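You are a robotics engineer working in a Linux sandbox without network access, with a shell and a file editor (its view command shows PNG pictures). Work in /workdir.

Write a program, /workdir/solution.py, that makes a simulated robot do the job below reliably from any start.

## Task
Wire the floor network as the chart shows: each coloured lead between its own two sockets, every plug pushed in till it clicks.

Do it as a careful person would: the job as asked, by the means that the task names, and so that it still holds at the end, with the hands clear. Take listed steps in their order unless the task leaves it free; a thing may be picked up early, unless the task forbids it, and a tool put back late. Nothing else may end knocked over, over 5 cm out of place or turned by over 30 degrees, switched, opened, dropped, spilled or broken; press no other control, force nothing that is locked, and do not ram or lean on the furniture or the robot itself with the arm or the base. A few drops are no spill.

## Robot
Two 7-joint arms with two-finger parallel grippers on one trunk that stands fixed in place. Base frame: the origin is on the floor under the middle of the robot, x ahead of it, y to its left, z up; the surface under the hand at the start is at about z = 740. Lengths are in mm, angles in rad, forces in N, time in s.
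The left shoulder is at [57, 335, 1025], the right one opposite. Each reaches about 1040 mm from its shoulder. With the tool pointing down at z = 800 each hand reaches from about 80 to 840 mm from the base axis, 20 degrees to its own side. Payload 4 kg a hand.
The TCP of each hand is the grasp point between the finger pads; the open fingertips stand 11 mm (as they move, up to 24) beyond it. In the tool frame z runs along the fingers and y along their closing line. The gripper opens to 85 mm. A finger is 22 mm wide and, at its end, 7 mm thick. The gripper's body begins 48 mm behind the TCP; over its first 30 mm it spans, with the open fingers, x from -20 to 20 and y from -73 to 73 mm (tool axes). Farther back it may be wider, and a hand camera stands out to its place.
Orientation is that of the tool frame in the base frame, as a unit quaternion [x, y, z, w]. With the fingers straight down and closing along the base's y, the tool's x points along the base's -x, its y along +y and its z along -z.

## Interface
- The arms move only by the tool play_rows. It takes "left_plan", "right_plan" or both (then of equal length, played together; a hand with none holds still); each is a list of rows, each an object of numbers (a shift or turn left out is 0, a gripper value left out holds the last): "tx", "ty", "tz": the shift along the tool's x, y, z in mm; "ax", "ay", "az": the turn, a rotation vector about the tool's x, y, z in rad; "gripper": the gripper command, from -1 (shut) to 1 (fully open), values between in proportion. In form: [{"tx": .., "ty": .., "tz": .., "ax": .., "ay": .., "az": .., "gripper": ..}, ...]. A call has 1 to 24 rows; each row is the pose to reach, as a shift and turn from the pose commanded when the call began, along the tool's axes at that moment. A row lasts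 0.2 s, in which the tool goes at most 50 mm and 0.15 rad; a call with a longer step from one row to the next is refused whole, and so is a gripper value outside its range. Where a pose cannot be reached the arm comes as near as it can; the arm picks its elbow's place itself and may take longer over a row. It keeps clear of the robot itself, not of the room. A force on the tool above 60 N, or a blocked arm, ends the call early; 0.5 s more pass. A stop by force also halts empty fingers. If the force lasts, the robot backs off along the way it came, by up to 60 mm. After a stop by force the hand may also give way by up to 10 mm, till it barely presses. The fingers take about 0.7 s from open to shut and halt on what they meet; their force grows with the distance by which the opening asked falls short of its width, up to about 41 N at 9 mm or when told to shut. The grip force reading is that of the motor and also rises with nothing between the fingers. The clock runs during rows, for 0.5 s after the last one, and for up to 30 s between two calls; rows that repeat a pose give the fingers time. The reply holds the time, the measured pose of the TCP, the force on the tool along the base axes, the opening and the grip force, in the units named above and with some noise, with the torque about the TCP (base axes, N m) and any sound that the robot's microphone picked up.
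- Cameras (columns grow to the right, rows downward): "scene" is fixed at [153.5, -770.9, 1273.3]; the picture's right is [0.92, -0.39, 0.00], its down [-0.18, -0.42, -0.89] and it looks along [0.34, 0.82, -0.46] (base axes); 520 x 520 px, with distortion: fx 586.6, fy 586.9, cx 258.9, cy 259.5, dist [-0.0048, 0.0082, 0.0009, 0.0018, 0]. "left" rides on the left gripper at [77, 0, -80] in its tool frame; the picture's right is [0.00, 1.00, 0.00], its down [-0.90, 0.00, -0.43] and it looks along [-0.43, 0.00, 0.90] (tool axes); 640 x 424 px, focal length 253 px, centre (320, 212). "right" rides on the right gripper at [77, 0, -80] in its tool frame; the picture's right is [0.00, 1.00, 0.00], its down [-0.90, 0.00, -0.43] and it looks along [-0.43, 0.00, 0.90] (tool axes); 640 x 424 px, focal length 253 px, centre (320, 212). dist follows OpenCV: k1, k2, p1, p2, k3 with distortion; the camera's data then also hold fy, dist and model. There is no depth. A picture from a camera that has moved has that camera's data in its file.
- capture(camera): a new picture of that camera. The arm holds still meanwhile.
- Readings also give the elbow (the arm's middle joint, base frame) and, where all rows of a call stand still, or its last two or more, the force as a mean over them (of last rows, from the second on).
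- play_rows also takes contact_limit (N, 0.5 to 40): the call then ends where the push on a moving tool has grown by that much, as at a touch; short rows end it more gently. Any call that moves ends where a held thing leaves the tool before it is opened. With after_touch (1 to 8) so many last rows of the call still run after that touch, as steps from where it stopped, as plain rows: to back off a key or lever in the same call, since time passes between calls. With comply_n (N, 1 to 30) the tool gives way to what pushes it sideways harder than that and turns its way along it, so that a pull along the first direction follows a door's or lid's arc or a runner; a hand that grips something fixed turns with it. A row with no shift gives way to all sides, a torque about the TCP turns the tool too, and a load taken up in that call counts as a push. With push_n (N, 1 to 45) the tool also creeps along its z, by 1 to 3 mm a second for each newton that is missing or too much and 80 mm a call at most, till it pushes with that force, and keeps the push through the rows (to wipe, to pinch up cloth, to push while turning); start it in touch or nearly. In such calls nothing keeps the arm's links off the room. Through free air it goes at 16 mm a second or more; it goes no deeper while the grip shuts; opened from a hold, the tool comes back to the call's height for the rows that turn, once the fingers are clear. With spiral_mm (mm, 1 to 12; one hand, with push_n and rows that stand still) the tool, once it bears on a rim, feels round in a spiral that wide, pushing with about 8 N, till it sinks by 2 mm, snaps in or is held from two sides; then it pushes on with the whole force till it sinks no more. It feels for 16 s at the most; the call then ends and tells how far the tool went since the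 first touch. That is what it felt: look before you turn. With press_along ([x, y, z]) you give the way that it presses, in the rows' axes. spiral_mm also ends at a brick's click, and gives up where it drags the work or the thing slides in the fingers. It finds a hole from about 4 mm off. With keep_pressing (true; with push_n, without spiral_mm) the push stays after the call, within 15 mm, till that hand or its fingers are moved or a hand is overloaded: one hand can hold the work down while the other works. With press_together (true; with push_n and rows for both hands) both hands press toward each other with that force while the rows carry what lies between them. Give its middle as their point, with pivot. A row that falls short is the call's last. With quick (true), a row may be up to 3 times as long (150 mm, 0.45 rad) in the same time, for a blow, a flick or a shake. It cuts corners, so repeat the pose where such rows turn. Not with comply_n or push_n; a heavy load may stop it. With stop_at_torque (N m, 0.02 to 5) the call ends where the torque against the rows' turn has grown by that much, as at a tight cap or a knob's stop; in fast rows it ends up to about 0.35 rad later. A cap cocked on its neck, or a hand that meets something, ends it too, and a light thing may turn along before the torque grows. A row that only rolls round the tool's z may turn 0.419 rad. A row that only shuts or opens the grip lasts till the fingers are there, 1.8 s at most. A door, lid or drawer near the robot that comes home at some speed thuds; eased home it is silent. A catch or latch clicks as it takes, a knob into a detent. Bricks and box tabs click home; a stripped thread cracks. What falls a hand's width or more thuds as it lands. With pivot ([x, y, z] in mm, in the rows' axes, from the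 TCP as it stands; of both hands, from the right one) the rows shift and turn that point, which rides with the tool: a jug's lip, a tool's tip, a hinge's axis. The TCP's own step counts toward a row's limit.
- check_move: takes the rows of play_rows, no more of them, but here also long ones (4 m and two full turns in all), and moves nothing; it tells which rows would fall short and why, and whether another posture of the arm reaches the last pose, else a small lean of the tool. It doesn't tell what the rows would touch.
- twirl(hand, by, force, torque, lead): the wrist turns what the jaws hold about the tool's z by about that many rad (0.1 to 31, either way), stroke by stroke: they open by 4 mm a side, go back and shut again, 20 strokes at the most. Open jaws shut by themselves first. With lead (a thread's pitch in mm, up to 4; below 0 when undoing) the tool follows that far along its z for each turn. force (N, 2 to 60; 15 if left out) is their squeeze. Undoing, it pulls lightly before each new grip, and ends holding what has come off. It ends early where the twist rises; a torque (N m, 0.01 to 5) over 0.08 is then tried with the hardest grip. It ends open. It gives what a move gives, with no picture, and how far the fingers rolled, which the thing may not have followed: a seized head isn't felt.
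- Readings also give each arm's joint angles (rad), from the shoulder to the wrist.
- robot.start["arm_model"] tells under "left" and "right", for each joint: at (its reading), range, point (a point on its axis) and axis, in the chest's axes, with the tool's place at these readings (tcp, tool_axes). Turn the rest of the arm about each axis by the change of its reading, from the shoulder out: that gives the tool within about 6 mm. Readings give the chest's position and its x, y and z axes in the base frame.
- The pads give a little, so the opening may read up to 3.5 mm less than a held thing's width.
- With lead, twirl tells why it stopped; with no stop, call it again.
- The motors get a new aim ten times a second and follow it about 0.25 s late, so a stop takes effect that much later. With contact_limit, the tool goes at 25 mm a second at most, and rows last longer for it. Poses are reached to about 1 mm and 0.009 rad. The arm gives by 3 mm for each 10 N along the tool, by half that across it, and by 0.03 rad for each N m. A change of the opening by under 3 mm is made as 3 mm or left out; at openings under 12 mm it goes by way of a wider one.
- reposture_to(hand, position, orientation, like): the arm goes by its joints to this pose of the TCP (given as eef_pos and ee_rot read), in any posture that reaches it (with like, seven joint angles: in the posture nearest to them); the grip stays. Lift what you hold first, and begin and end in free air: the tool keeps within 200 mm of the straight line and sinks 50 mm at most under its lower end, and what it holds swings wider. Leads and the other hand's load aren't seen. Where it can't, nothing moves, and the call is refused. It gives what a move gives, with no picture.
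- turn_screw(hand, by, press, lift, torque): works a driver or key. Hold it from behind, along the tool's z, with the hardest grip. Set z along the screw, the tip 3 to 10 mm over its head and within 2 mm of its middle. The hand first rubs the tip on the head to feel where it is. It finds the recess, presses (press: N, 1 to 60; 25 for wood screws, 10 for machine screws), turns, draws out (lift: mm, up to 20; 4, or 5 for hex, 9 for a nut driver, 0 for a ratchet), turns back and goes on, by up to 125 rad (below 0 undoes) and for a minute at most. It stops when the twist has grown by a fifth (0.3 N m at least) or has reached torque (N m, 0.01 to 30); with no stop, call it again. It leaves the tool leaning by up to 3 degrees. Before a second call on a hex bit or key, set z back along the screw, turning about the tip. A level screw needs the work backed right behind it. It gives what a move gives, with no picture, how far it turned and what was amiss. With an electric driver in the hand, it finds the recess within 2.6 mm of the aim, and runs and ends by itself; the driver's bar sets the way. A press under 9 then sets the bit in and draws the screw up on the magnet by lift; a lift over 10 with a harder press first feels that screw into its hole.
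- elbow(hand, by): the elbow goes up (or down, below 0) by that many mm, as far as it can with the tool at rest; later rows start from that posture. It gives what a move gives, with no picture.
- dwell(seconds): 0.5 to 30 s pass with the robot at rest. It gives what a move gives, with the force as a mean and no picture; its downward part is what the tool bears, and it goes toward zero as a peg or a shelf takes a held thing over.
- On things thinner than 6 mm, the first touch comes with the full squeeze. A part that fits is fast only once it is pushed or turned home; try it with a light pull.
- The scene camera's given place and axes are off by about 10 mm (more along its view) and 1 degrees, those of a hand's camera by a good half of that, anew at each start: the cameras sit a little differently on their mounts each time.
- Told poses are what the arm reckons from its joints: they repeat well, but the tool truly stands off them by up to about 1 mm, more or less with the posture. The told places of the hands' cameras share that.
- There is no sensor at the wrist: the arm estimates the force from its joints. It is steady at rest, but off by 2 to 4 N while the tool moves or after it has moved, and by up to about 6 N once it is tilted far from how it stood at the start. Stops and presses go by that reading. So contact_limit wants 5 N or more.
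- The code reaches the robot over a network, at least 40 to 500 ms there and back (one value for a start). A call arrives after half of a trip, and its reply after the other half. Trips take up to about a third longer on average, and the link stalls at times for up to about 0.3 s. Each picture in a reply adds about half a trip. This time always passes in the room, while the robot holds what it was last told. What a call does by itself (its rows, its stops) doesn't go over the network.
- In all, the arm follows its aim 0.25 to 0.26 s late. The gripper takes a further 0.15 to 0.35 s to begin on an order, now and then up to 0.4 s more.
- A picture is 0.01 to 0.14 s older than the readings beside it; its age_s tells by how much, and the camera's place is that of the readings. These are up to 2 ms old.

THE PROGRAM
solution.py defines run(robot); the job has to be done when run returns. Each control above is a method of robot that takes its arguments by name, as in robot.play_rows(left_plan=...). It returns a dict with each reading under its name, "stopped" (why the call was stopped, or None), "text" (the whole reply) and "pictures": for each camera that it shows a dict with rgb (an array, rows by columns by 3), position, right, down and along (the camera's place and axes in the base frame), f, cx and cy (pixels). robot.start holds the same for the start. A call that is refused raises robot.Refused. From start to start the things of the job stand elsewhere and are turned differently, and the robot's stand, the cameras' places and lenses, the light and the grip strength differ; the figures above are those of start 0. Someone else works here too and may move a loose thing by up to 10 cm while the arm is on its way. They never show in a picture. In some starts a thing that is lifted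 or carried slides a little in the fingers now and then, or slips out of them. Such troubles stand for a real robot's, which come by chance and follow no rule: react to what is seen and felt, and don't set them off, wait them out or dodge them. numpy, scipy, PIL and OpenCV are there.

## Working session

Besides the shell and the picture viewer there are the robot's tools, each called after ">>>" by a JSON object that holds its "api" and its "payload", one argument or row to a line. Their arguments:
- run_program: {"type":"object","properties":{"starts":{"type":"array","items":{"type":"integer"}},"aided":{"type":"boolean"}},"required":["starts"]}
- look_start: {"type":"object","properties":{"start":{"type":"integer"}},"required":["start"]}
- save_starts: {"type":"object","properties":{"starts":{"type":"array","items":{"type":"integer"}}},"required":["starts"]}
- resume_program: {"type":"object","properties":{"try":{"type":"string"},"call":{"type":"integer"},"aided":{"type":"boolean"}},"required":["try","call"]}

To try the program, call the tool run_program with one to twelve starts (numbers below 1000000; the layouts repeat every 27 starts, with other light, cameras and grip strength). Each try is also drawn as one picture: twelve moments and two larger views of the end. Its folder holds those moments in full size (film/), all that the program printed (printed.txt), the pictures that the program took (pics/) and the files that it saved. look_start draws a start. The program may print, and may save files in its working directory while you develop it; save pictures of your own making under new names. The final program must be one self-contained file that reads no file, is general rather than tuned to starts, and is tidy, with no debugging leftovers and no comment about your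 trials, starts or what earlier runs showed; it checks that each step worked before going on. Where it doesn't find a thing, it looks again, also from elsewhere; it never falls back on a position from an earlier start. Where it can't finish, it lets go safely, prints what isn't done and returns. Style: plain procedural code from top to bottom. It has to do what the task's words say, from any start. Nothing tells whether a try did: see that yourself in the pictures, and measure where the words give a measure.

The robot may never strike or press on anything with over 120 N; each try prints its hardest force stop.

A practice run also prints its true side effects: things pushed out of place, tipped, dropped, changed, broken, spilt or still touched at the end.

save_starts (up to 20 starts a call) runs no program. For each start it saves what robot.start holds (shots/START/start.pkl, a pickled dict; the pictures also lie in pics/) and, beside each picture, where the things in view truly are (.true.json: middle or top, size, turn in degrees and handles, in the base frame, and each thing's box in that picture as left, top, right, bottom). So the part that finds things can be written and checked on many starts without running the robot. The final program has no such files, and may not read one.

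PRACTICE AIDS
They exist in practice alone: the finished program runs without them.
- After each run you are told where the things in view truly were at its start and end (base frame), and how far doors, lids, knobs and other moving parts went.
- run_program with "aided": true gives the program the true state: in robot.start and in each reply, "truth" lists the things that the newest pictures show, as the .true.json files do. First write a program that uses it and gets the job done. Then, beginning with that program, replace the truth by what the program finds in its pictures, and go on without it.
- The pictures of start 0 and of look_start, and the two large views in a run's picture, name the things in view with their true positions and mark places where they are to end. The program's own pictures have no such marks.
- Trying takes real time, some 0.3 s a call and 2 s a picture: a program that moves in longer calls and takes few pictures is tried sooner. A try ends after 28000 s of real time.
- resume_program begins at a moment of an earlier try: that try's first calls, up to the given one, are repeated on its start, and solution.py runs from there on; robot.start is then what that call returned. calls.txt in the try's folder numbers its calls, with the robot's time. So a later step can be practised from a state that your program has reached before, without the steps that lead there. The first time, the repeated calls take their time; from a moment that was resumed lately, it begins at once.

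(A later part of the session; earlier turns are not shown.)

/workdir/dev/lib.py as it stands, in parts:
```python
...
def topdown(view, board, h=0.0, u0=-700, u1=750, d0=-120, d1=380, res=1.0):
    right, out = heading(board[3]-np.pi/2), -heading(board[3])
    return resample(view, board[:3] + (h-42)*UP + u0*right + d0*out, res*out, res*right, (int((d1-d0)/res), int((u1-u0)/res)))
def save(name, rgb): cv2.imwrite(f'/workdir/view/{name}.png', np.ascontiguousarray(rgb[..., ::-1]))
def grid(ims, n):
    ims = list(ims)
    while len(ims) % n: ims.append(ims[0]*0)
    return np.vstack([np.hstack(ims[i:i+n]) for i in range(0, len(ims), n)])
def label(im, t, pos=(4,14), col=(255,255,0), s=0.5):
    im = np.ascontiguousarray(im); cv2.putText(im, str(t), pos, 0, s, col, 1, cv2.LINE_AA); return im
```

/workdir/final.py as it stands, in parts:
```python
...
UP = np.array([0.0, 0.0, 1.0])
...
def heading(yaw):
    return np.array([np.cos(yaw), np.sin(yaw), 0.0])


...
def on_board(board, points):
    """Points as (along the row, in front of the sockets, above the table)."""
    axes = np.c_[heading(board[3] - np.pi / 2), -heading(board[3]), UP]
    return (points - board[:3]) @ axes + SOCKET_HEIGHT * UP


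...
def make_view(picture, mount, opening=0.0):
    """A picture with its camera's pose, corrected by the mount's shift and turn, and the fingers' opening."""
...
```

View /workdir/runs/038_start302/film.png

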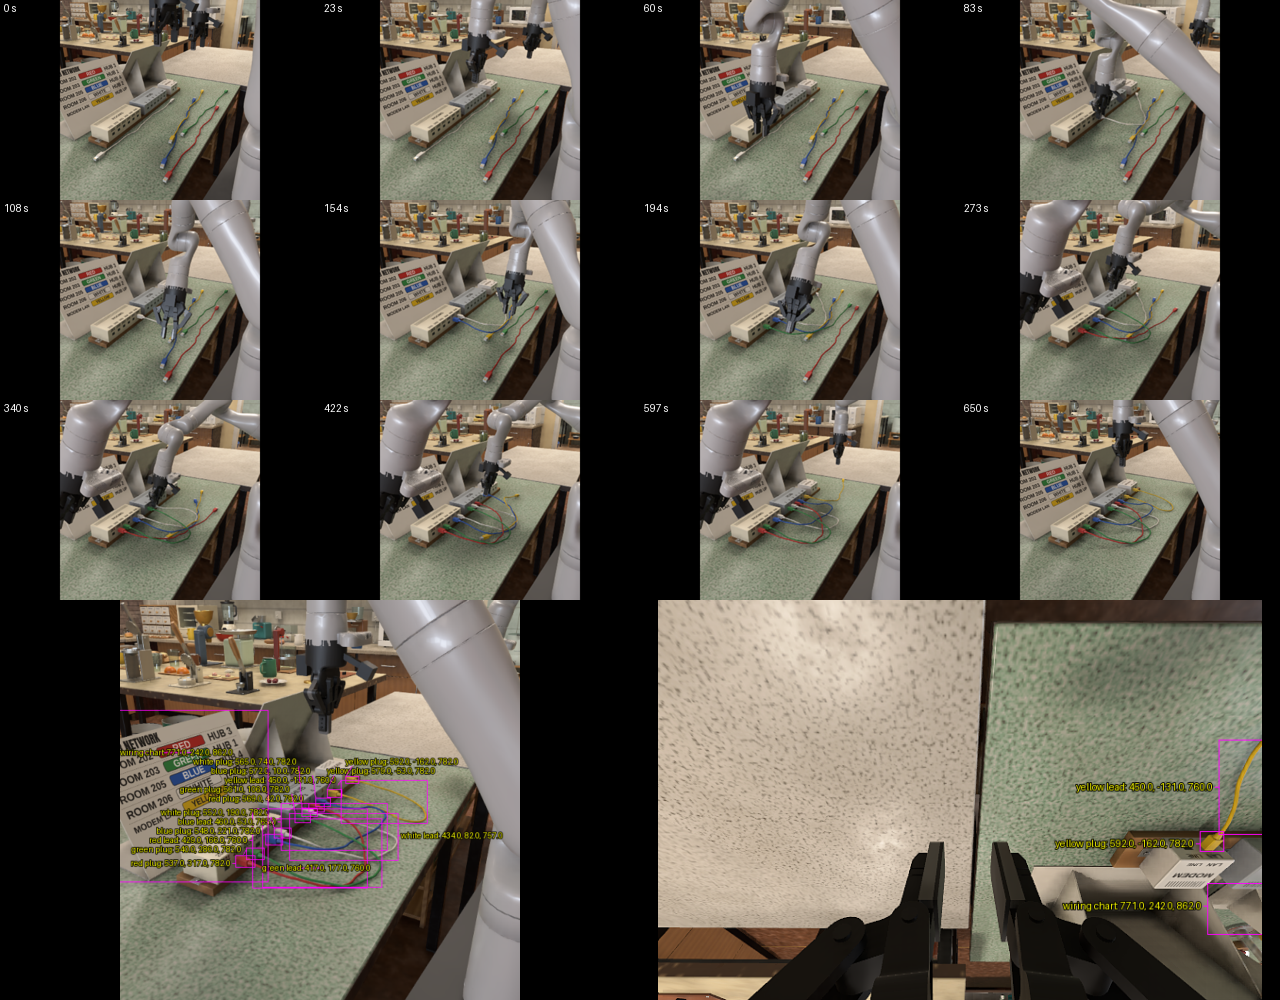

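```bash
cd /workdir; ls runs/038_start302; head -5 runs/038_start302/calls.txt; ls runs/038_start302/film runs/038_start302/pics | head -30; cat runs/038_start302/pics/$(ls runs/038_start302/pics | grep json | tail -1)
```

```text
calls.txt
film
film.png
pics
printed.txt
solution.py
1 2.2 s play_rows
2 5.5 s reposture_to
3 9.5 s reposture_to
4 11.5 s play_rows
5 11.6 s capture
runs/038_start302/film:
00_0s.png
01_23s.png
02_60s.png
03_83s.png
04_108s.png
05_154s.png
06_194s.png
07_273s.png
08_340s.png
09_422s.png
10_597s.png
11_650s.png

runs/038_start302/pics:
000_left.json
000_left.png
000_right.json
000_right.png
000_scene.json
000_scene.png
007_left.json
007_left.png
008_right.json
008_right.png
010_left.json
010_left.png
011_right.json
011_right.png
014_left.json
{"position": [401.6, 126.4, 1009.5], "right": [-0.1165, 0.9932, -0.0048], "down": [0.8947, 0.107, 0.4335], "along": [0.4311, 0.0463, -0.9011], "f": 252.8, "cx": 320.0, "cy": 212.0, "age_s": 0.033}
```

```bash
cd /workdir; cat > dev/ends.py <<'E'
import sys,glob,cv2,numpy as np
tiles=[]
for d in sorted(glob.glob(f'runs/{sys.argv[1]}_*')):
    f=sorted(glob.glob(d+'/pics/*.png'),key=lambda s:int(s.split('/')[-1].split('_')[0]))[-4]
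    im=cv2.imread(f)[20:330,40:640].copy(); cv2.putText(im,d[5:],(4,18),0,0.6,(0,255,255),2); tiles.append(im)
while len(tiles)%3: tiles.append(0*tiles[0])
cv2.imwrite('view/ends.png',np.vstack([np.hstack(tiles[i:i+3]) for i in range(0,len(tiles),3)]))
E
python dev/ends.py 038
```

```text
(no output)
```

View /workdir/view/ends.png

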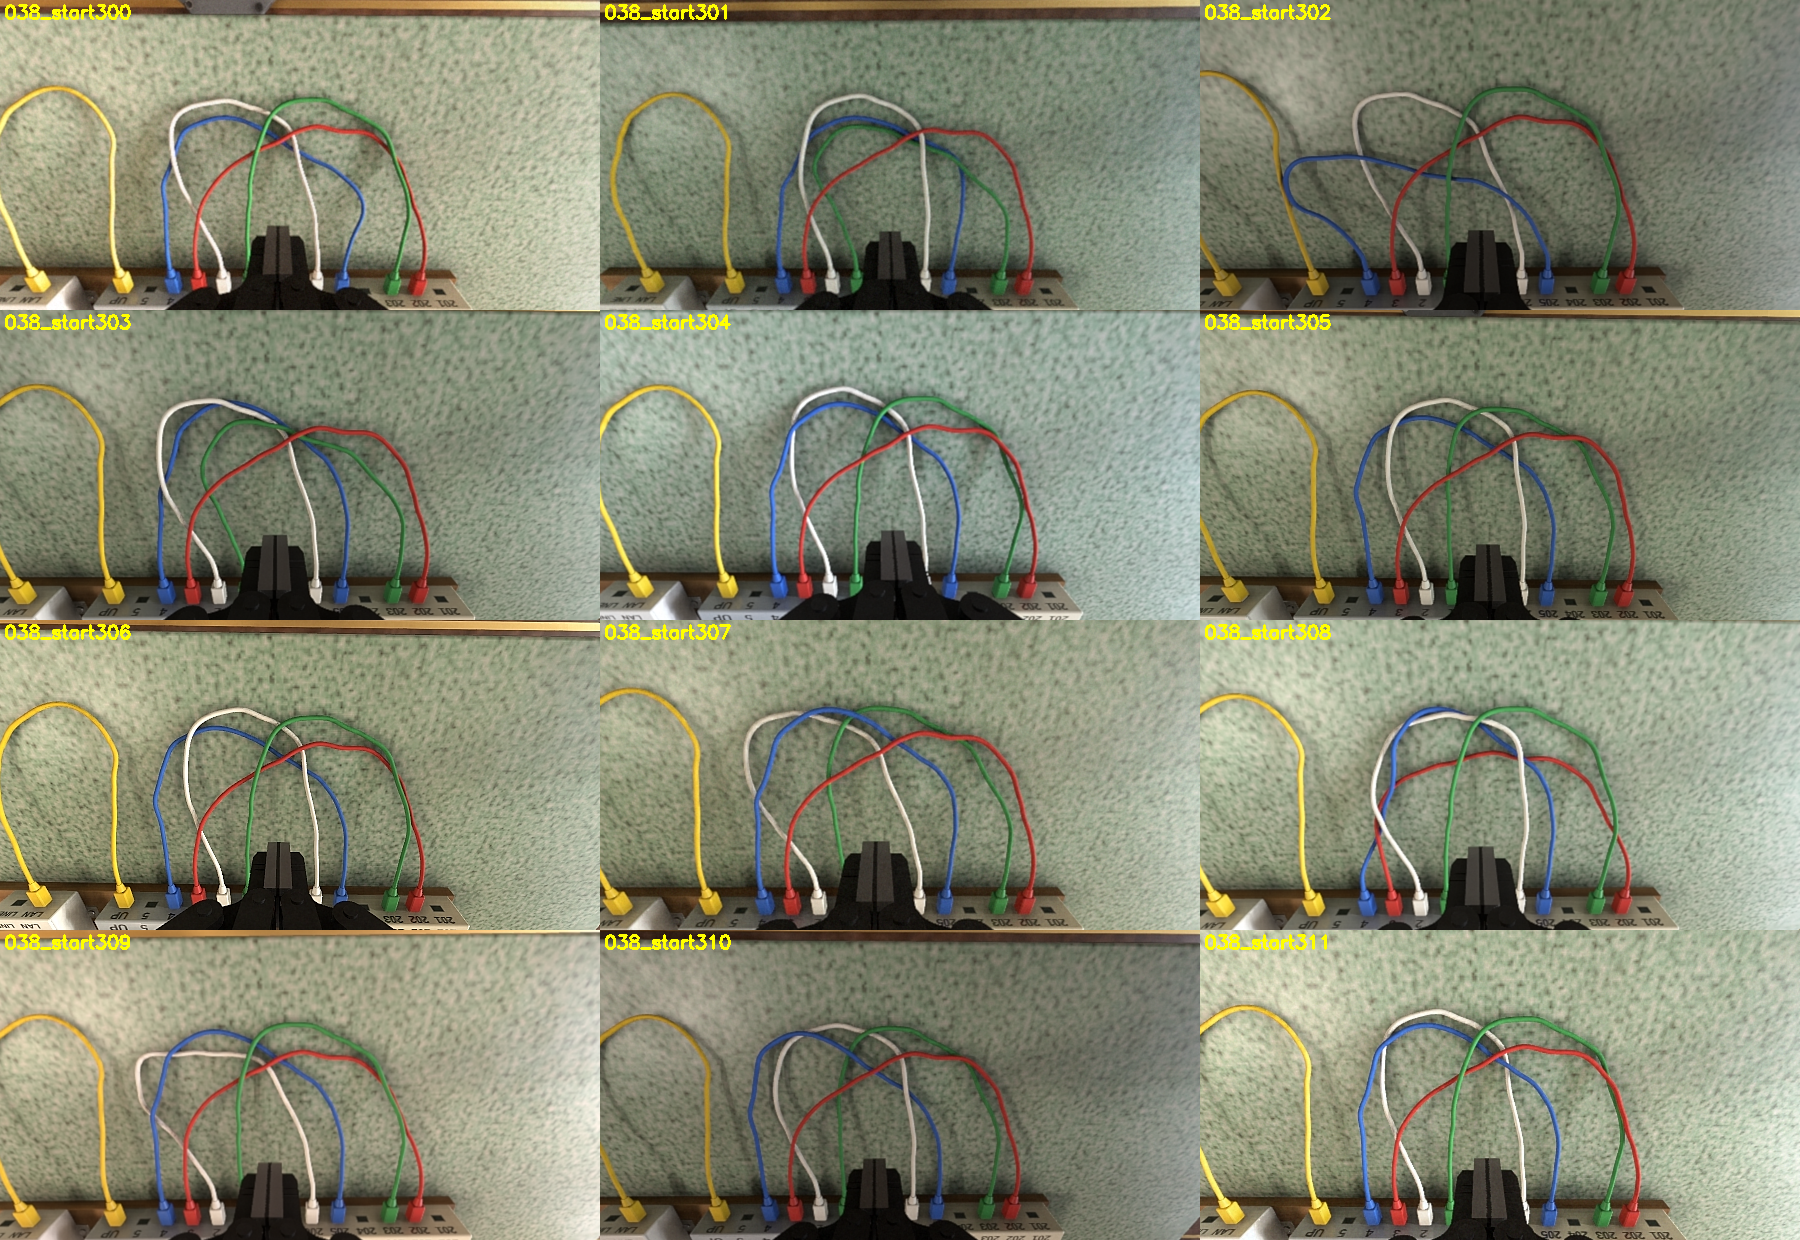

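>>> {"api": "run_program", "payload": {
  "starts": [312,313,314,315,316,317,318,319,320,321,322,323]
}}

```text
start 312: the program ran to its end; ended at 795 s after 504 calls; force stops 0; side effects: none; picture: runs/039_start312/film.png
truly, at the start (base frame, mm): red lead middle [438.0, 209.0, 743.0]; red plug middle [411.0, 475.0, 747.0], turned 6.0 degrees; red plug middle [465.0, -57.0, 747.0], turned -174.0 degrees; green lead middle [428.0, 62.0, 743.0]; green plug middle [407.0, 329.0, 747.0], turned 8.0 degrees; green plug middle [440.0, -206.0, 747.0], turned -178.0 degrees; yellow lead middle [588.0, -49.0, 743.0]; yellow plug middle [587.0, 219.0, 747.0], turned 4.0 degrees; yellow plug middle [581.0, -316.0, 747.0], turned 178.0 degrees; blue lead middle [603.0, 266.0, 743.0]; blue plug middle [612.0, 531.0, 747.0], turned -11.0 degrees; blue plug middle [614.0, -1.0, 747.0], turned 176.0 degrees; white lead middle [555.0, 85.0, 743.0]; white plug middle [515.0, 350.0, 747.0], turned 9.0 degrees; white plug middle [596.0, -179.0, 747.0], turned -171.0 degrees
truly, at the end (base frame, mm): red lead middle [491.0, 232.0, 761.0]; red plug middle [607.0, 378.0, 782.0], turned -86.0 degrees; red plug middle [625.0, 101.0, 782.0], turned -87.0 degrees; green lead middle [480.0, 248.0, 761.0]; green plug middle [609.0, 346.0, 782.0], turned -87.0 degrees; green plug middle [621.0, 165.0, 782.0], turned -87.0 degrees; yellow lead middle [497.0, -50.0, 759.0]; yellow plug middle [631.0, 5.0, 782.0], turned -87.0 degrees; yellow plug middle [638.0, -103.0, 782.0], turned -87.0 degrees; blue lead middle [543.0, 159.0, 757.0]; blue plug middle [613.0, 282.0, 782.0], turned -87.0 degrees; blue plug middle [627.0, 69.0, 782.0], turned -86.0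 degrees; white lead middle [483.0, 173.0, 758.0]; white plug middle [615.0, 249.0, 782.0], turned -86.0 degrees; white plug middle [623.0, 133.0, 782.0], turned -86.0 degrees; wiring chart middle [831.0, 287.0, 862.0], turned -88.0 degrees
All plugs have clicked home.

start 313: the program ran to its end; ended at 660 s after 428 calls; force stops 0; side effects: none; picture: runs/039_start313/film.png
truly, at the start (base frame, mm): red lead middle [380.0, -47.0, 743.0]; red plug middle [409.0, 219.0, 747.0], turned -6.0 degrees; red plug middle [348.0, -313.0, 747.0], turned 173.0 degrees; green lead middle [341.0, -204.0, 743.0]; green plug middle [378.0, 61.0, 747.0], turned -8.0 degrees; green plug middle [304.0, -469.0, 747.0], turned 172.0 degrees; yellow lead middle [413.0, -265.0, 744.0]; yellow plug middle [439.0, 0.0, 747.0], turned -1.0 degrees; yellow plug middle [387.0, -532.0, 747.0], turned 173.0 degrees; blue lead middle [433.0, -63.0, 744.0]; blue plug middle [462.0, 203.0, 747.0], turned -5.0 degrees; blue plug middle [379.0, -323.0, 747.0], turned 158.0 degrees; white lead middle [489.0, -103.0, 743.0]; white plug middle [540.0, 159.0, 747.0], turned -11.0 degrees; white plug middle [438.0, -366.0, 747.0], turned 169.0 degrees; separator leaflet middle [728.0, -434.0, 873.0], turned 83.0 degrees
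truly, at the end (base frame, mm): red lead middle [436.0, -4.0, 761.0]; red plug middle [578.0, 117.0, 782.0], turned -96.0 degrees; red plug middle [543.0, -157.0, 781.0], turned -97.0 degrees; green lead middle [429.0, 14.0, 761.0]; green plug middle [574.0, 86.0, 782.0], turned -97.0 degrees; green plug middle [551.0, -93.0, 782.0], turned -97.0 degrees; yellow lead middle [390.0, -282.0, 760.0]; yellow plug middle [531.0, -252.0, 782.0], turned -97.0 degrees; yellow plug middle [518.0, -361.0, 782.0], turned -97.0 degrees; blue lead middle [422.0, -69.0, 758.0]; blue plug middle [566.0, 22.0, 782.0], turned -97.0 degrees; blue plug middle [539.0, -189.0, 782.0], turned -97.0 degrees; white lead middle [418.0, -61.0, 759.0]; white plug middle [562.0, -9.0, 782.0], turned -97.0 degrees; white plug middle [547.0, -125.0, 782.0], turned -97.0 degrees; wiring chart middle [786.0, 18.0, 862.0], turned -100.0 degrees
All plugs have clicked home.

start 314: the program ran to its end; ended at 618 s after 416 calls; force stops 0; side effects: none; picture: runs/039_start314/film.png
truly, at the start (base frame, mm): red lead middle [408.0, 240.0, 743.0]; red plug middle [371.0, 505.0, 747.0], turned 8.0 degrees; red plug middle [445.0, -25.0, 747.0], turned -172.0 degrees; green lead middle [455.0, 64.0, 743.0]; green plug middle [418.0, 329.0, 747.0], turned 8.0 degrees; green plug middle [493.0, -201.0, 747.0], turned -172.0 degrees; yellow lead middle [614.0, -64.0, 743.0]; yellow plug middle [510.0, 182.0, 747.0], turned 23.0 degrees; yellow plug middle [719.0, -311.0, 747.0], turned -157.0 degrees; blue lead middle [565.0, 243.0, 743.0]; blue plug middle [455.0, 487.0, 747.0], turned 24.0 degrees; blue plug middle [676.0, 0.0, 747.0], turned -156.0 degrees; white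 lead middle [584.0, 109.0, 743.0]; white plug middle [470.0, 351.0, 747.0], turned 25.0 degrees; white plug middle [699.0, -133.0, 747.0], turned -155.0 degrees
truly, at the end (base frame, mm): red lead middle [517.0, 238.0, 763.0]; red plug middle [604.0, 403.0, 782.0], turned -76.0 degrees; red plug middle [672.0, 135.0, 782.0], turned -76.0 degrees; green lead middle [506.0, 246.0, 758.0]; green plug middle [612.0, 372.0, 782.0], turned -76.0 degrees; green plug middle [657.0, 197.0, 782.0], turned -76.0 degrees; yellow lead middle [575.0, -37.0, 759.0]; yellow plug middle [696.0, 42.0, 782.0], turned -76.0 degrees; yellow plug middle [723.0, -64.0, 782.0], turned -76.0 degrees; blue lead middle [530.0, 168.0, 760.0]; blue plug middle [628.0, 310.0, 782.0], turned -76.0 degrees; blue plug middle [680.0, 104.0, 782.0], turned -75.0 degrees; white lead middle [533.0, 156.0, 761.0]; white plug middle [636.0, 279.0, 782.0], turned -75.0 degrees; white plug middle [665.0, 166.0, 782.0], turned -75.0 degrees; wiring chart middle [837.0, 412.0, 862.0], turned -72.0 degrees
All plugs have clicked home.

start 315: the program ran to its end; ended at 625 s after 406 calls; force stops 0; side effects: none; picture: runs/039_start315/film.png
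truly, at the start (base frame, mm): red lead middle [334.0, 219.0, 743.0]; red plug middle [300.0, 484.0, 747.0], turned 7.0 degrees; red plug middle [368.0, -46.0, 747.0], turned -173.0 degrees; green lead middle [488.0, 48.0, 744.0]; green plug middle [363.0, 284.0, 747.0], turned 33.0 degrees; green plug middle [601.0, -195.0, 747.0], turned -154.0 degrees; yellow lead middle [442.0, 106.0, 743.0]; yellow plug middle [352.0, 356.0, 747.0], turned 20.0 degrees; yellow plug middle [525.0, -146.0, 747.0], turned -165.0 degrees; blue lead middle [452.0, 90.0, 744.0]; blue plug middle [413.0, 347.0, 747.0], turned 25.0 degrees; blue plug middle [459.0, -174.0, 747.0], turned -169.0 degrees; white lead middle [540.0, 175.0, 743.0]; white plug middle [469.0, 433.0, 747.0], turned 15.0 degrees; white plug middle [611.0, -83.0, 747.0], turned -165.0 degrees; wiring chart middle [763.0, 433.0, 862.0], turned -71.0 degrees
truly, at the end (base frame, mm): red lead middle [442.0, 281.0, 763.0]; red plug middle [538.0, 438.0, 782.0], turned -79.0 degrees; red plug middle [592.0, 167.0, 782.0], turned -79.0 degrees; green lead middle [439.0, 271.0, 760.0]; green plug middle [544.0, 407.0, 782.0], turned -78.0 degrees; green plug middle [579.0, 229.0, 782.0], turned -78.0 degrees; yellow lead middle [486.0, 0.0, 760.0]; yellow plug middle [611.0, 72.0, 782.0], turned -79.0 degrees; yellow plug middle [632.0, -35.0, 782.0], turned -79.0 degrees; blue lead middle [447.0, 212.0, 761.0]; blue plug middle [557.0, 344.0, 782.0], turned -79.0 degrees; blue plug middle [598.0, 135.0, 782.0], turned -79.0 degrees; white lead middle [454.0, 197.0, 759.0]; white plug middle [563.0, 313.0, 782.0], turned -79.0 degrees; white plug middle [586.0, 198.0, 782.0], turned -78.0 degrees; wiring chart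 middle [763.0, 433.0, 862.0], turned -71.0 degrees
All plugs have clicked home.

start 316: the program ran to its end; ended at 626 s after 402 calls; force stops 0; side effects: none; picture: runs/039_start316/film.png
truly, at the start (base frame, mm): red lead middle [439.0, 309.0, 743.0]; red plug middle [415.0, 576.0, 747.0], turned 5.0 degrees; red plug middle [463.0, 43.0, 747.0], turned -175.0 degrees; green lead middle [509.0, 180.0, 743.0]; green plug middle [445.0, 440.0, 747.0], turned 14.0 degrees; green plug middle [572.0, -80.0, 747.0], turned -166.0 degrees; yellow lead middle [722.0, 3.0, 743.0]; yellow plug middle [669.0, 263.0, 747.0], turned 15.0 degrees; yellow plug middle [722.0, -261.0, 747.0], turned 173.0 degrees; blue lead middle [557.0, 212.0, 743.0]; blue plug middle [494.0, 472.0, 747.0], turned 14.0 degrees; blue plug middle [619.0, -48.0, 747.0], turned -166.0 degrees; white lead middle [662.0, 171.0, 743.0]; white plug middle [642.0, 436.0, 747.0], turned 4.0 degrees; white plug middle [692.0, -93.0, 747.0], turned -176.0 degrees
truly, at the end (base frame, mm): red lead middle [550.0, 337.0, 763.0]; red plug middle [650.0, 492.0, 782.0], turned -80.0 degrees; red plug middle [697.0, 219.0, 782.0], turned -80.0 degrees; green lead middle [540.0, 342.0, 759.0]; green plug middle [656.0, 460.0, 782.0], turned -80.0 degrees; green plug middle [686.0, 282.0, 782.0], turned -80.0 degrees; yellow lead middle [587.0, 57.0, 760.0]; yellow plug middle [713.0, 124.0, 782.0], turned -81.0 degrees; yellow plug middle [732.0, 17.0, 782.0], turned -81.0 degrees; blue lead middle [555.0, 263.0, 762.0]; blue plug middle [666.0, 397.0, 782.0], turned -80.0 degrees; blue plug middle [703.0, 187.0, 782.0], turned -80.0 degrees; white lead middle [549.0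, 276.0, 758.0]; white plug middle [672.0, 366.0, 782.0], turned -80.0 degrees; white plug middle [692.0, 251.0, 782.0], turned -81.0 degrees; wiring chart middle [889.0, 460.0, 862.0], turned -75.0 degrees
All plugs have clicked home.

start 317: the program ran to its end; ended at 2483 s after 1423 calls; force stops 0; side effects: none; picture: runs/039_start317/film.png
truly, at the start (base frame, mm): red lead middle [372.0, 129.0, 743.0]; red plug middle [380.0, 396.0, 747.0], turned -2.0 degrees; red plug middle [363.0, -139.0, 747.0], turned 178.0 degrees; green lead middle [523.0, -142.0, 743.0]; green plug middle [592.0, 115.0, 747.0], turned -10.0 degrees; green plug middle [465.0, -401.0, 747.0], turned 176.0 degrees; yellow lead middle [516.0, -142.0, 744.0]; yellow plug middle [483.0, 123.0, 747.0], turned 7.0 degrees; yellow plug middle [551.0, -407.0, 747.0], turned -172.0 degrees; blue lead middle [539.0, 124.0, 744.0]; blue plug middle [587.0, 387.0, 747.0], turned -6.0 degrees; blue plug middle [453.0, -126.0, 747.0], turned 150.0 degrees; white lead middle [556.0, -28.0, 745.0]; white plug middle [548.0, 230.0, 747.0], turned -16.0 degrees; white plug middle [585.0, -289.0, 747.0], turned 174.0 degrees; wiring chart middle [835.0, 215.0, 862.0], turned -92.0 degrees
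truly, at the end (base frame, mm): red lead middle [500.0, 180.0, 765.0]; red plug middle [629.0, 310.0, 782.0], turned -91.0 degrees; red plug middle [620.0, 33.0, 782.0], turned -92.0 degrees; green lead middle [499.0, 172.0, 763.0]; green plug middle [628.0, 278.0, 782.0], turned -93.0 degrees; green plug middle [622.0, 97.0, 782.0], turned -91.0 degrees; yellow lead middle [491.0, 74.0, 752.0]; yellow plug middle [299.0, 151.0, 730.0], turned 110.0 degrees; yellow plug middle [616.0, -63.0, 782.0], turned -92.0 degrees; blue lead middle [490.0, 120.0, 763.0]; blue plug middle [626.0, 214.0, 782.0], turned -92.0 degrees; blue plug middle [618.0, 1.0, 782.0], turned -93.0 degrees; white lead middle [498.0, 95.0, 757.0]; white plug middle [625.0, 182.0, 782.0], turned -92.0 degrees; white plug middle [621.0, 65.0, 782.0], turned -92.0 degrees; wiring chart middle [835.0, 215.0, 862.0], turned -92.0 degrees
Not plugged in: MODEM LAN

start 318: the program ran to its end; ended at 766 s after 394 calls; force stops 0; side effects: none; picture: runs/039_start318/film.png
truly, at the start (base frame, mm): red lead middle [474.0, 314.0, 743.0]; red plug middle [508.0, 579.0, 747.0], turned -7.0 degrees; red plug middle [419.0, 52.0, 747.0], turned 159.0 degrees; green lead middle [438.0, 44.0, 743.0]; green plug middle [431.0, 311.0, 747.0], turned 2.0 degrees; green plug middle [446.0, -224.0, 747.0], turned -178.0 degrees; yellow lead middle [548.0, -67.0, 743.0]; yellow plug middle [514.0, 199.0, 747.0], turned 7.0 degrees; yellow plug middle [581.0, -332.0, 747.0], turned -173.0 degrees; blue lead middle [626.0, 297.0, 743.0]; blue plug middle [608.0, 564.0, 747.0], turned 4.0 degrees; blue plug middle [645.0, 30.0, 747.0], turned -176.0 degrees; white lead middle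 [604.0, 20.0, 743.0]; white plug middle [595.0, 288.0, 747.0], turned 2.0 degrees; white plug middle [613.0, -247.0, 747.0], turned -178.0 degrees; wiring chart middle [877.0, 361.0, 862.0], turned -88.0 degrees
truly, at the end (base frame, mm): red lead middle [525.0, 245.0, 761.0]; red plug middle [634.0, 396.0, 782.0], turned -84.0 degrees; red plug middle [664.0, 121.0, 782.0], turned -84.0 degrees; green lead middle [515.0, 254.0, 760.0]; green plug middle [637.0, 364.0, 782.0], turned -84.0 degrees; green plug middle [657.0, 184.0, 782.0], turned -83.0 degrees; yellow lead middle [544.0, -36.0, 759.0]; yellow plug middle [675.0, 25.0, 782.0], turned -84.0 degrees; yellow plug middle [687.0, -83.0, 782.0], turned -84.0 degrees; blue lead middle [527.0, 178.0, 758.0]; blue plug middle [644.0, 300.0, 782.0], turned -84.0 degrees; blue plug middle [668.0, 89.0, 782.0], turned -83.0 degrees; white lead middle [524.0, 172.0, 760.0]; white plug middle [648.0, 269.0, 782.0], turned -84.0 degrees; white plug middle [661.0, 152.0, 782.0], turned -83.0 degrees; wiring chart middle [877.0, 361.0, 862.0], turned -88.0 degrees
All plugs have clicked home.

start 319: the program ran to its end; ended at 695 s after 418 calls; force stops 0; side effects: none; picture: runs/039_start319/film.png
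truly, at the start (base frame, mm): red lead middle [362.0, 142.0, 743.0]; red plug middle [377.0, 409.0, 747.0], turned -3.0 degrees; red plug middle [347.0, -125.0, 747.0], turned 177.0 degrees; green lead middle [413.0, -48.0, 743.0]; green plug middle [482.0, 210.0, 747.0], turned -15.0 degrees; green plug middle [343.0, -306.0, 747.0], turned 165.0 degrees; yellow lead middle [498.0, -169.0, 743.0]; yellow plug middle [577.0, 86.0, 747.0], turned -13.0 degrees; yellow plug middle [425.0, -426.0, 747.0], turned 164.0 degrees; blue lead middle [561.0, 113.0, 743.0]; blue plug middle [542.0, 380.0, 747.0], turned 4.0 degrees; blue plug middle [580.0, -154.0, 747.0], turned -176.0 degrees; white lead middle [532.0, -42.0, 744.0]; white plug middle [525.0, 223.0, 747.0], turned -6.0 degrees; white plug middle [512.0, -304.0, 747.0], turned 161.0 degrees
truly, at the end (base frame, mm): red lead middle [489.0, 101.0, 763.0]; red plug middle [622.0, 229.0, 782.0], turned -94.0 degrees; red plug middle [605.0, -47.0, 782.0], turned -94.0 degrees; green lead middle [480.0, 112.0, 759.0]; green plug middle [620.0, 197.0, 782.0], turned -94.0 degrees; green plug middle [609.0, 17.0, 782.0], turned -94.0 degrees; yellow lead middle [459.0, -181.0, 760.0]; yellow plug middle [599.0, -143.0, 782.0], turned -94.0 degrees; yellow plug middle [592.0, -252.0, 782.0], turned -94.0 degrees; blue lead middle [499.0, 6.0, 758.0]; blue plug middle [616.0, 134.0, 782.0], turned -94.0 degrees; blue plug middle [603.0, -79.0, 782.0], turned -93.0 degrees; white lead middle [473.0, 43.0, 759.0]; white plug middle [614.0, 102.0, 782.0], turned -94.0 degrees; white plug middle [607.0, -15.0, 782.0], turned -93.0 degrees; wiring chart middle [844.0, 152.0, 862.0], turned -90.0 degrees
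All plugs have clicked home.

start 320: the program ran to its end; ended at 642 s after 436 calls; force stops 0; side effects: none; picture: runs/039_start320/film.png
truly, at the start (base frame, mm): red lead middle [430.0, 226.0, 743.0]; red plug middle [450.0, 492.0, 747.0], turned -4.0 degrees; red plug middle [410.0, -41.0, 747.0], turned 176.0 degrees; green lead middle [511.0, 98.0, 743.0]; green plug middle [567.0, 360.0, 747.0], turned -13.0 degrees; green plug middle [459.0, -164.0, 747.0], turned 168.0 degrees; yellow lead middle [494.0, -156.0, 744.0]; yellow plug middle [399.0, 86.0, 749.0], turned 37.0 degrees; yellow plug middle [518.0, -420.0, 747.0], turned -179.0 degrees; blue lead middle [594.0, 197.0, 743.0]; blue plug middle [580.0, 464.0, 747.0], turned 3.0 degrees; blue plug middle [601.0, -70.0, 747.0], turned 178.0 degrees; white lead middle [609.0, -32.0, 743.0]; white plug middle [563.0, 232.0, 747.0], turned 10.0 degrees; white plug middle [651.0, -295.0, 747.0], turned -172.0 degrees
truly, at the end (base frame, mm): red lead middle [516.0, 157.0, 763.0]; red plug middle [636.0, 298.0, 782.0], turned -88.0 degrees; red plug middle [646.0, 21.0, 782.0], turned -88.0 degrees; green lead middle [509.0, 155.0, 759.0]; green plug middle [637.0, 266.0, 782.0], turned -88.0 degrees; green plug middle [643.0, 85.0, 782.0], turned -88.0 degrees; yellow lead middle [514.0, -127.0, 760.0]; yellow plug middle [649.0, -75.0, 782.0], turned -88.0 degrees; yellow plug middle [653.0, -184.0, 782.0], turned -88.0 degrees; blue lead middle [515.0, 78.0, 760.0]; blue plug middle [639.0, 201.0, 782.0], turned -88.0 degrees; blue plug middle [647.0, -11.0, 782.0], turned -88.0 degrees; white lead middle [521.0, 73.0, 758.0]; white plug middle [640.0, 170.0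, 782.0], turned -88.0 degrees; white plug middle [645.0, 53.0, 782.0], turned -87.0 degrees; wiring chart middle [871.0, 225.0, 862.0], turned -95.0 degrees
All plugs have clicked home.

start 321: the program ran to its end; ended at 669 s after 447 calls; force stops 0; side effects: none; picture: runs/039_start321/film.png
truly, at the start (base frame, mm): red lead middle [376.0, 328.0, 743.0]; red plug middle [312.0, 588.0, 747.0], turned 13.0 degrees; red plug middle [457.0, 74.0, 747.0], turned -157.0 degrees; green lead middle [369.0, 109.0, 743.0]; green plug middle [340.0, 375.0, 747.0], turned 4.0 degrees; green plug middle [402.0, -157.0, 747.0], turned -174.0 degrees; yellow lead middle [456.0, 31.0, 743.0]; yellow plug middle [376.0, 285.0, 747.0], turned 12.0 degrees; yellow plug middle [552.0, -218.0, 747.0], turned -159.0 degrees; blue lead middle [474.0, 229.0, 744.0]; blue plug middle [444.0, 494.0, 747.0], turned 8.0 degrees; blue plug middle [510.0, -35.0, 747.0], turned -171.0 degrees; white lead middle [536.0, 102.0, 743.0]; white plug middle [421.0, 336.0, 747.0], turned 43.0 degrees; white plug middle [602.0, -156.0, 747.0], turned -164.0 degrees; wiring chart middle [715.0, 384.0, 862.0], turned -76.0 degrees
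truly, at the end (base frame, mm): red lead middle [398.0, 264.0, 761.0]; red plug middle [484.0, 422.0, 782.0], turned -75.0 degrees; red plug middle [555.0, 154.0, 781.0], turned -75.0 degrees; green lead middle [387.0, 264.0, 761.0]; green plug middle [493.0, 391.0, 782.0], turned -75.0 degrees; green plug middle [539.0, 216.0, 782.0], turned -75.0 degrees; yellow lead middle [460.0, -19.0, 760.0]; yellow plug middle [580.0, 62.0, 782.0], turned -75.0 degrees; yellow plug middle [608.0, -44.0, 782.0], turned -75.0 degrees; blue lead middle [410.0, 187.0, 759.0]; blue plug middle [509.0, 329.0, 782.0], turned -75.0 degrees; blue plug middle [563.0, 124.0, 781.0], turned -75.0 degrees; white lead middle [409.0, 188.0, 757.0]; white plug middle [517.0, 299.0, 782.0], turned -75.0 degrees; white plug middle [547.0, 185.0, 782.0], turned -75.0 degrees; wiring chart middle [715.0, 384.0, 862.0], turned -76.0 degrees
All plugs have clicked home.

start 322: the program ran to its end; ended at 755 s after 490 calls; force stops 0; side effects: none; picture: runs/039_start322/film.png
truly, at the start (base frame, mm): red lead middle [332.0, 147.0, 743.0]; red plug middle [317.0, 414.0, 747.0], turned 3.0 degrees; red plug middle [348.0, -120.0, 747.0], turned -176.0 degrees; green lead middle [398.0, -99.0, 743.0]; green plug middle [370.0, 165.0, 747.0], turned -4.0 degrees; green plug middle [458.0, -359.0, 747.0], turned -166.0 degrees; yellow lead middle [489.0, -64.0, 748.0]; yellow plug middle [395.0, 183.0, 747.0], turned -49.0 degrees; yellow plug middle [623.0, -295.0, 747.0], turned -91.0 degrees; blue lead middle [516.0, -10.0, 743.0]; blue plug middle [501.0, 257.0, 747.0], turned 2.0 degrees; blue plug middle [525.0, -277.0, 747.0], turned -177.0 degrees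; white lead middle [498.0, -57.0, 744.0]; white plug middle [461.0, 199.0, 747.0], turned -11.0 degrees; white plug middle [567.0, -311.0, 747.0], turned -173.0 degrees; wiring chart middle [728.0, 298.0, 862.0], turned -77.0 degrees
truly, at the end (base frame, mm): red lead middle [417.0, 151.0, 763.0]; red plug middle [510.0, 311.0, 782.0], turned -78.0 degrees; red plug middle [569.0, 41.0, 782.0], turned -78.0 degrees; green lead middle [406.0, 158.0, 759.0]; green plug middle [516.0, 280.0, 782.0], turned -78.0 degrees; green plug middle [555.0, 103.0, 782.0], turned -77.0 degrees; yellow lead middle [466.0, -127.0, 759.0]; yellow plug middle [590.0, -53.0, 782.0], turned -78.0 degrees; yellow plug middle [613.0, -159.0, 782.0], turned -77.0 degrees; blue lead middle [429.0, 75.0, 758.0]; blue plug middle [530.0, 217.0, 782.0], turned -77.0 degrees; blue plug middle [576.0, 10.0, 782.0], turned -77.0 degrees; white lead middle [429.0, 65.0, 760.0]; white plug middle [537.0, 186.0, 782.0], turned -77.0 degrees; white plug middle [562.0, 72.0, 782.0], turned -77.0 degrees; wiring chart middle [728.0, 298.0, 862.0], turned -77.0 degrees
All plugs have clicked home.

start 323: the program ran to its end; ended at 755 s after 426 calls; force stops 0; side effects: none; picture: runs/039_start323/film.png
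truly, at the start (base frame, mm): red lead middle [453.0, 195.0, 744.0]; red plug middle [417.0, 458.0, 747.0], turned 9.0 degrees; red plug middle [459.0, -69.0, 747.0], turned 171.0 degrees; green lead middle [469.0, 78.0, 745.0]; green plug middle [405.0, 336.0, 747.0], turned 20.0 degrees; green plug middle [494.0, -187.0, 747.0], turned -179.0 degrees; yellow lead middle [522.0, 40.0, 743.0]; yellow plug middle [469.0, 303.0, 747.0], turned 11.0 degrees; yellow plug middle [575.0, -222.0, 747.0], turned -169.0 degrees; blue lead middle [531.0, 182.0, 743.0]; blue plug middle [496.0, 447.0, 747.0], turned 8.0 degrees; blue plug middle [567.0, -84.0, 747.0], turned -172.0 degrees; white lead middle [619.0, 149.0, 743.0]; white plug middle [561.0, 410.0, 747.0], turned 12.0 degrees; white plug middle [676.0, -112.0, 747.0], turned -168.0 degrees
truly, at the end (base frame, mm): red lead middle [514.0, 281.0, 761.0]; red plug middle [619.0, 432.0, 782.0], turned -82.0 degrees; red plug middle [657.0, 158.0, 782.0], turned -83.0 degrees; green lead middle [507.0, 275.0, 760.0]; green plug middle [623.0, 400.0, 782.0], turned -82.0 degrees; green plug middle [648.0, 221.0, 782.0], turned -82.0 degrees; yellow lead middle [541.0, -2.0, 760.0]; yellow plug middle [670.0, 63.0, 782.0], turned -82.0 degrees; yellow plug middle [685.0, -45.0, 782.0], turned -82.0 degrees; blue lead middle [516.0, 211.0, 760.0]; blue plug middle [632.0, 337.0, 782.0], turned -82.0 degrees; blue plug middle [661.0, 126.0, 782.0], turned -82.0 degrees; white lead middle [520.0, 198.0, 758.0]; white plug middle [637.0, 305.0, 782.0], turned -82.0 degrees; white plug middle [652.0, 189.0, 782.0], turned -82.0 degrees; wiring chart middle [857.0, 410.0, 862.0], turned -85.0 degrees
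All plugs have clicked home.
```

```bash
cd /workdir; md5sum solution.py final.py; ls runs/039_start317/pics | grep -c png; tail -3 runs/039_start317/calls.txt; cat runs/039_start317/printed.txt; cat src/z_dev.py; cat dev/top.py
```

```text
75d213544bc486502f0f480f781355a3  solution.py
75d213544bc486502f0f480f781355a3  final.py
399
1421 2481.1 s play_rows
1422 2481.2 s capture
1423 2482.9 s play_rows
Not plugged in: MODEM LAN


import pickle, time
def note(job, *a):
    with open('log.txt', 'a') as f:
        print(f"[{job['now']['time_s']:.0f}]", *[np.round(x, 1 if len(x) == 3 else 3).tolist() if isinstance(x, np.ndarray) else round(float(x), 2) if isinstance(x, (float, np.floating)) else x for x in a], file=f)
def log(job, what, hand, *a):
    r = job['now']
    if r.get('truth'): job['truth'] = r['truth']
    with open('moves.txt', 'a') as f:
        print(f"[{r['time_s']:.0f}]", what, hand, *[{k: v for k, v in x.items() if k not in ('press_along', 'pivot')} if isinstance(x, dict) else x for x in a], r[hand + '_eef_pos'], 'F', r[hand + '_force'], 'w', r[hand + '_width'], 'q', np.round(r[hand + '_joint angles'], 1).tolist(), r['stopped'], r.get('heard'), file=f)
    if r.get('heard'): note(job, 'HEARD', r['heard'])
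    if r['stopped'] and 'sank' not in r['stopped'] and 'as was asked' not in r['stopped']: note(job, 'STOPPED', r['stopped'])
def slim(tag):
    return tuple({k: v for k, v in x.items() if k != 'scan'} if isinstance(x, dict) else x for x in tag) if isinstance(tag, tuple) else tag
def keep(job, hand, reply):
    pic = {k: v for k, v in reply['pictures'][hand].items() if k != 'rgb'}
    job.setdefault('kept', []).append(dict(hand=hand, pic=pic, truth=reply.get('truth'), tag=slim(job.get('tag')), reading={k: v for k, v in job['now'].items() if k.startswith(hand) or k == 'time_s'}, board={h: b.copy() for h, b in job.get('board', {}).items()}, seated=list(job.get('seated', []))))
    if reply.get('truth'): job['truth'] = reply['truth']
    pickle.dump(dict(kept=job['kept'], mount=job['mount'], top=job.get('top')), open('kept.pkl', 'wb'))
def true_plug(job, colour, at):
    ts = [t for t in job.get('truth') or [] if t['name'] == colour + ' plug']
    if not ts: return None
    t = min(ts, key=lambda t: np.linalg.norm(t['centre'] - at))
    p = dict(at=np.array(t['centre']) - [0, 0, 0.5], yaw=np.radians(t['yaw'] + 90), tilt=np.radians(t['tilt'] - 90), roll=0.0)
    p['at'] = p['at'] - 2 * plug_axes(p)[:, 0]
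    return p
def plug_note(job, what, plug):
    t = true_plug(job, plug['colour'], plug['at']); b = job['board']['left']
    err = t and [*((plug['at'] - t['at']) @ plug_axes(t)).round(1).tolist(), round(np.degrees(wrap(plug['yaw'] - t['yaw']))), round(np.degrees(plug['tilt'] - t['tilt']))]
    note(job, what, plug['colour'], on_board(b, plug['at']).round(), round(np.degrees(wrap(plug['yaw'] - b[3]))), 'fit', plug['fit'], plug.get('score') if what == 'scan' else [float(x) for x in plug.get('dbg', [])], 'err', err)
def scan_note(job, scan, plugs):
    if not plugs: note(job, 'scan', scan['colour'], 'NONE', scan['corner'][0] + 330)
    for plug in plugs: plug_note(job, 'scan', plug)
def hand_note(job, what, grip, colour):
    hand = grip['hand']; pose = pose_of(job, hand); t = true_plug(job, colour, pose[0])
    job['held_colour'] = colour
    note(job, what, 'w', job['now'][hand + '_width'], 'tip err', t and held_tip(t, pose) - grip['held'], 'tilt', t and round(np.degrees(t['tilt'])))
def push_note(job, grip, name, what):
    hand = grip['hand']
    note(job, what, tip_offset(job, grip, name), 'F', np.round(job['now'][hand + '_force']), 'w', job['now'][hand + '_width'])

exec(open('/workdir/dev/lib.py').read())
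# usage: top.py name RUN:t,t ... -> top-down views from the scans ending nearest these times
ims=[]
for arg in sys.argv[2:]:
    run_,ts=arg.split(':'); ks=[k for k in load_run(run_) if k['tag'][0] in ('scan','check')]
    for t in map(float,ts.split(',')):
        i=min(range(3,len(ks),4),key=lambda i:abs(ks[i]['reading']['time_s']-t)); k=ks[i-3]
        im=topdown(view_of(k),k['board'][k['hand']],5,-330,450,-40,320,1.25)[0]
        ims.append(label(im,f"{run_[9:]} {ks[i]['reading']['time_s']:.0f} {k['tag'][1:2]}"))
save(sys.argv[1],grid(ims,2))
```

View /workdir/runs/039_start317/film.png

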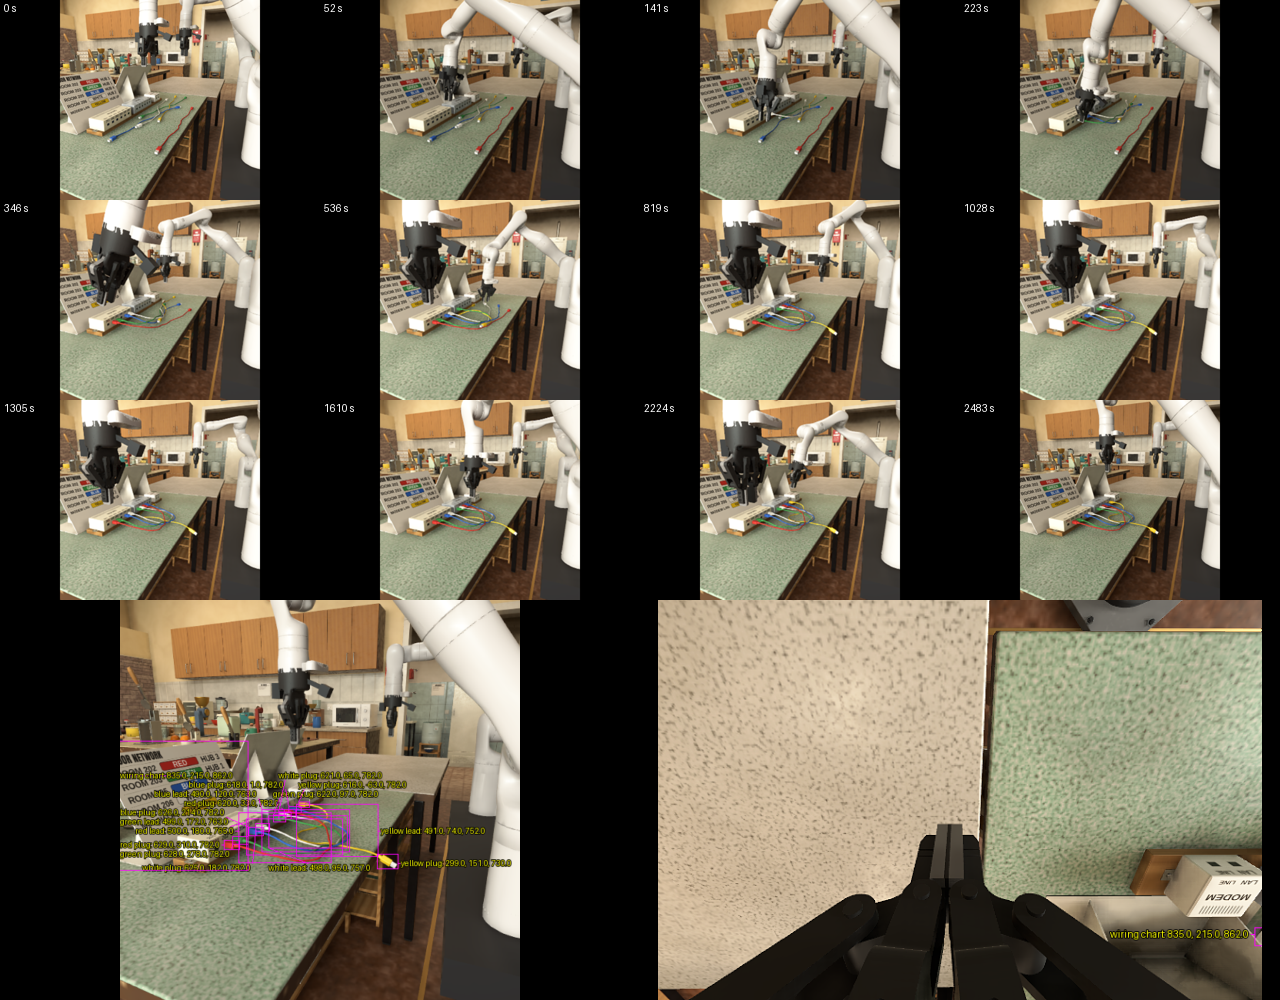

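```bash
cd /workdir; cat dev/lib.py | head -60; cat > dev/top2.py <<'E'
exec(open('/workdir/dev/lib.py').read())
# usage: top2.py name RUN x1 y1 x2 y2 t0 t1 [step]: top-down views of a final-build run; (x,y) = true plugs at 202 and HUB UP
import json,glob
run_=sys.argv[2]; a,b=np.array(sys.argv[3:7],float).reshape(2,2); t0,t1=map(float,sys.argv[7:9]); step=int(sys.argv[9]) if len(sys.argv)>9 else 1
d=(b-a)/np.linalg.norm(b-a); yaw=np.arctan2(d[1],d[0])+np.pi/2
board=np.r_[np.r_[a+246*d,782]+14*heading(yaw),yaw]
times=[float(l.split()[1]) for l in open(f'runs/{run_}/calls.txt') if 'capture' in l]
fs=sorted([f for f in glob.glob(f'runs/{run_}/pics/*.png') if '/000_' not in f],key=lambda s:int(s.split('/')[-1].split('_')[0]))
print(len(fs),len(times)); ims=[]
for f,t in zip(fs,times):
    j=json.load(open(f[:-3]+'json'))
    if not t0<=t<=t1: continue
    e=on_board(board,np.array(j['position']))
    if not (255<e[2]<275 and e[1]>245): continue
    j['rgb']=cv2.imread(f)[...,::-1].copy()
    if ims and t-last<8: continue
    last=t
    ims.append(label(topdown(make_view(j,np.zeros(6)),board,5,-330,520,-40,380,0.72)[0],f'{t:.0f}'))
save(sys.argv[1],grid(ims[::step],3))
E
python dev/top2.py a 039_start317 629 310 616 -63 0 1000
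```

```text
import pickle, glob, os, sys, time
import numpy as np
np.set_printoptions(precision=2, suppress=True, linewidth=190)
for part in sorted(os.path.basename(f)[:-3] for f in glob.glob('/workdir/src/[a-y]_*.py')):
    if os.path.exists(f'/workdir/src/{part}.py'):
        exec(compile(open(f'/workdir/src/{part}.py').read(), part, 'exec'))
def note(*a): pass
def load_run(name):
    d = pickle.load(open(f'/workdir/runs/{name}/kept.pkl','rb'))
    fs = [f for f in sorted(glob.glob(f'/workdir/runs/{name}/pics/*.png'), key=lambda f:int(os.path.basename(f).split('_')[0])) if not os.path.basename(f).startswith('000_')]
    for k, f in zip(d['kept'], fs): k['file'] = f; k['mount'] = d['mount'].get(k['hand']); k['top'] = d['top']
    assert len(fs) == len(d['kept']), (len(fs), len(d['kept']))
    return d['kept']
def view_of(k):
    return make_view({**k['pic'], 'rgb': cv2.imread(k['file'])[..., ::-1].copy()}, k['mount'], k['reading'].get(k['hand']+'_width',0))
def topdown(view, board, h=0.0, u0=-700, u1=750, d0=-120, d1=380, res=1.0):
    right, out = heading(board[3]-np.pi/2), -heading(board[3])
    return resample(view, board[:3] + (h-42)*UP + u0*right + d0*out, res*out, res*right, (int((d1-d0)/res), int((u1-u0)/res)))
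def save(name, rgb): cv2.imwrite(f'/workdir/view/{name}.png', np.ascontiguousarray(rgb[..., ::-1]))
def grid(ims, n):
    ims = list(ims)
    while len(ims) % n: ims.append(ims[0]*0)
    return np.vstack([np.hstack(ims[i:i+n]) for i in range(0, len(ims), n)])
def label(im, t, pos=(4,14), col=(255,255,0), s=0.5):
    im = np.ascontiguousarray(im); cv2.putText(im, str(t), pos, 0, s, col, 1, cv2.LINE_AA); return im
396 396
```

View /workdir/view/a.png

```text
read_image /workdir/view/a.png failed: ret.returncode=1, ret.stderr=b'convert: the picture is 3540x5247 pixels; each side may be at most 4096\n'
```

```bash
cd /workdir; sed -i 's/380,0.72)/380,1.35)/' dev/top2.py; python dev/top2.py a 039_start317 629 310 616 -63 0 830
```

```text
396 396
```

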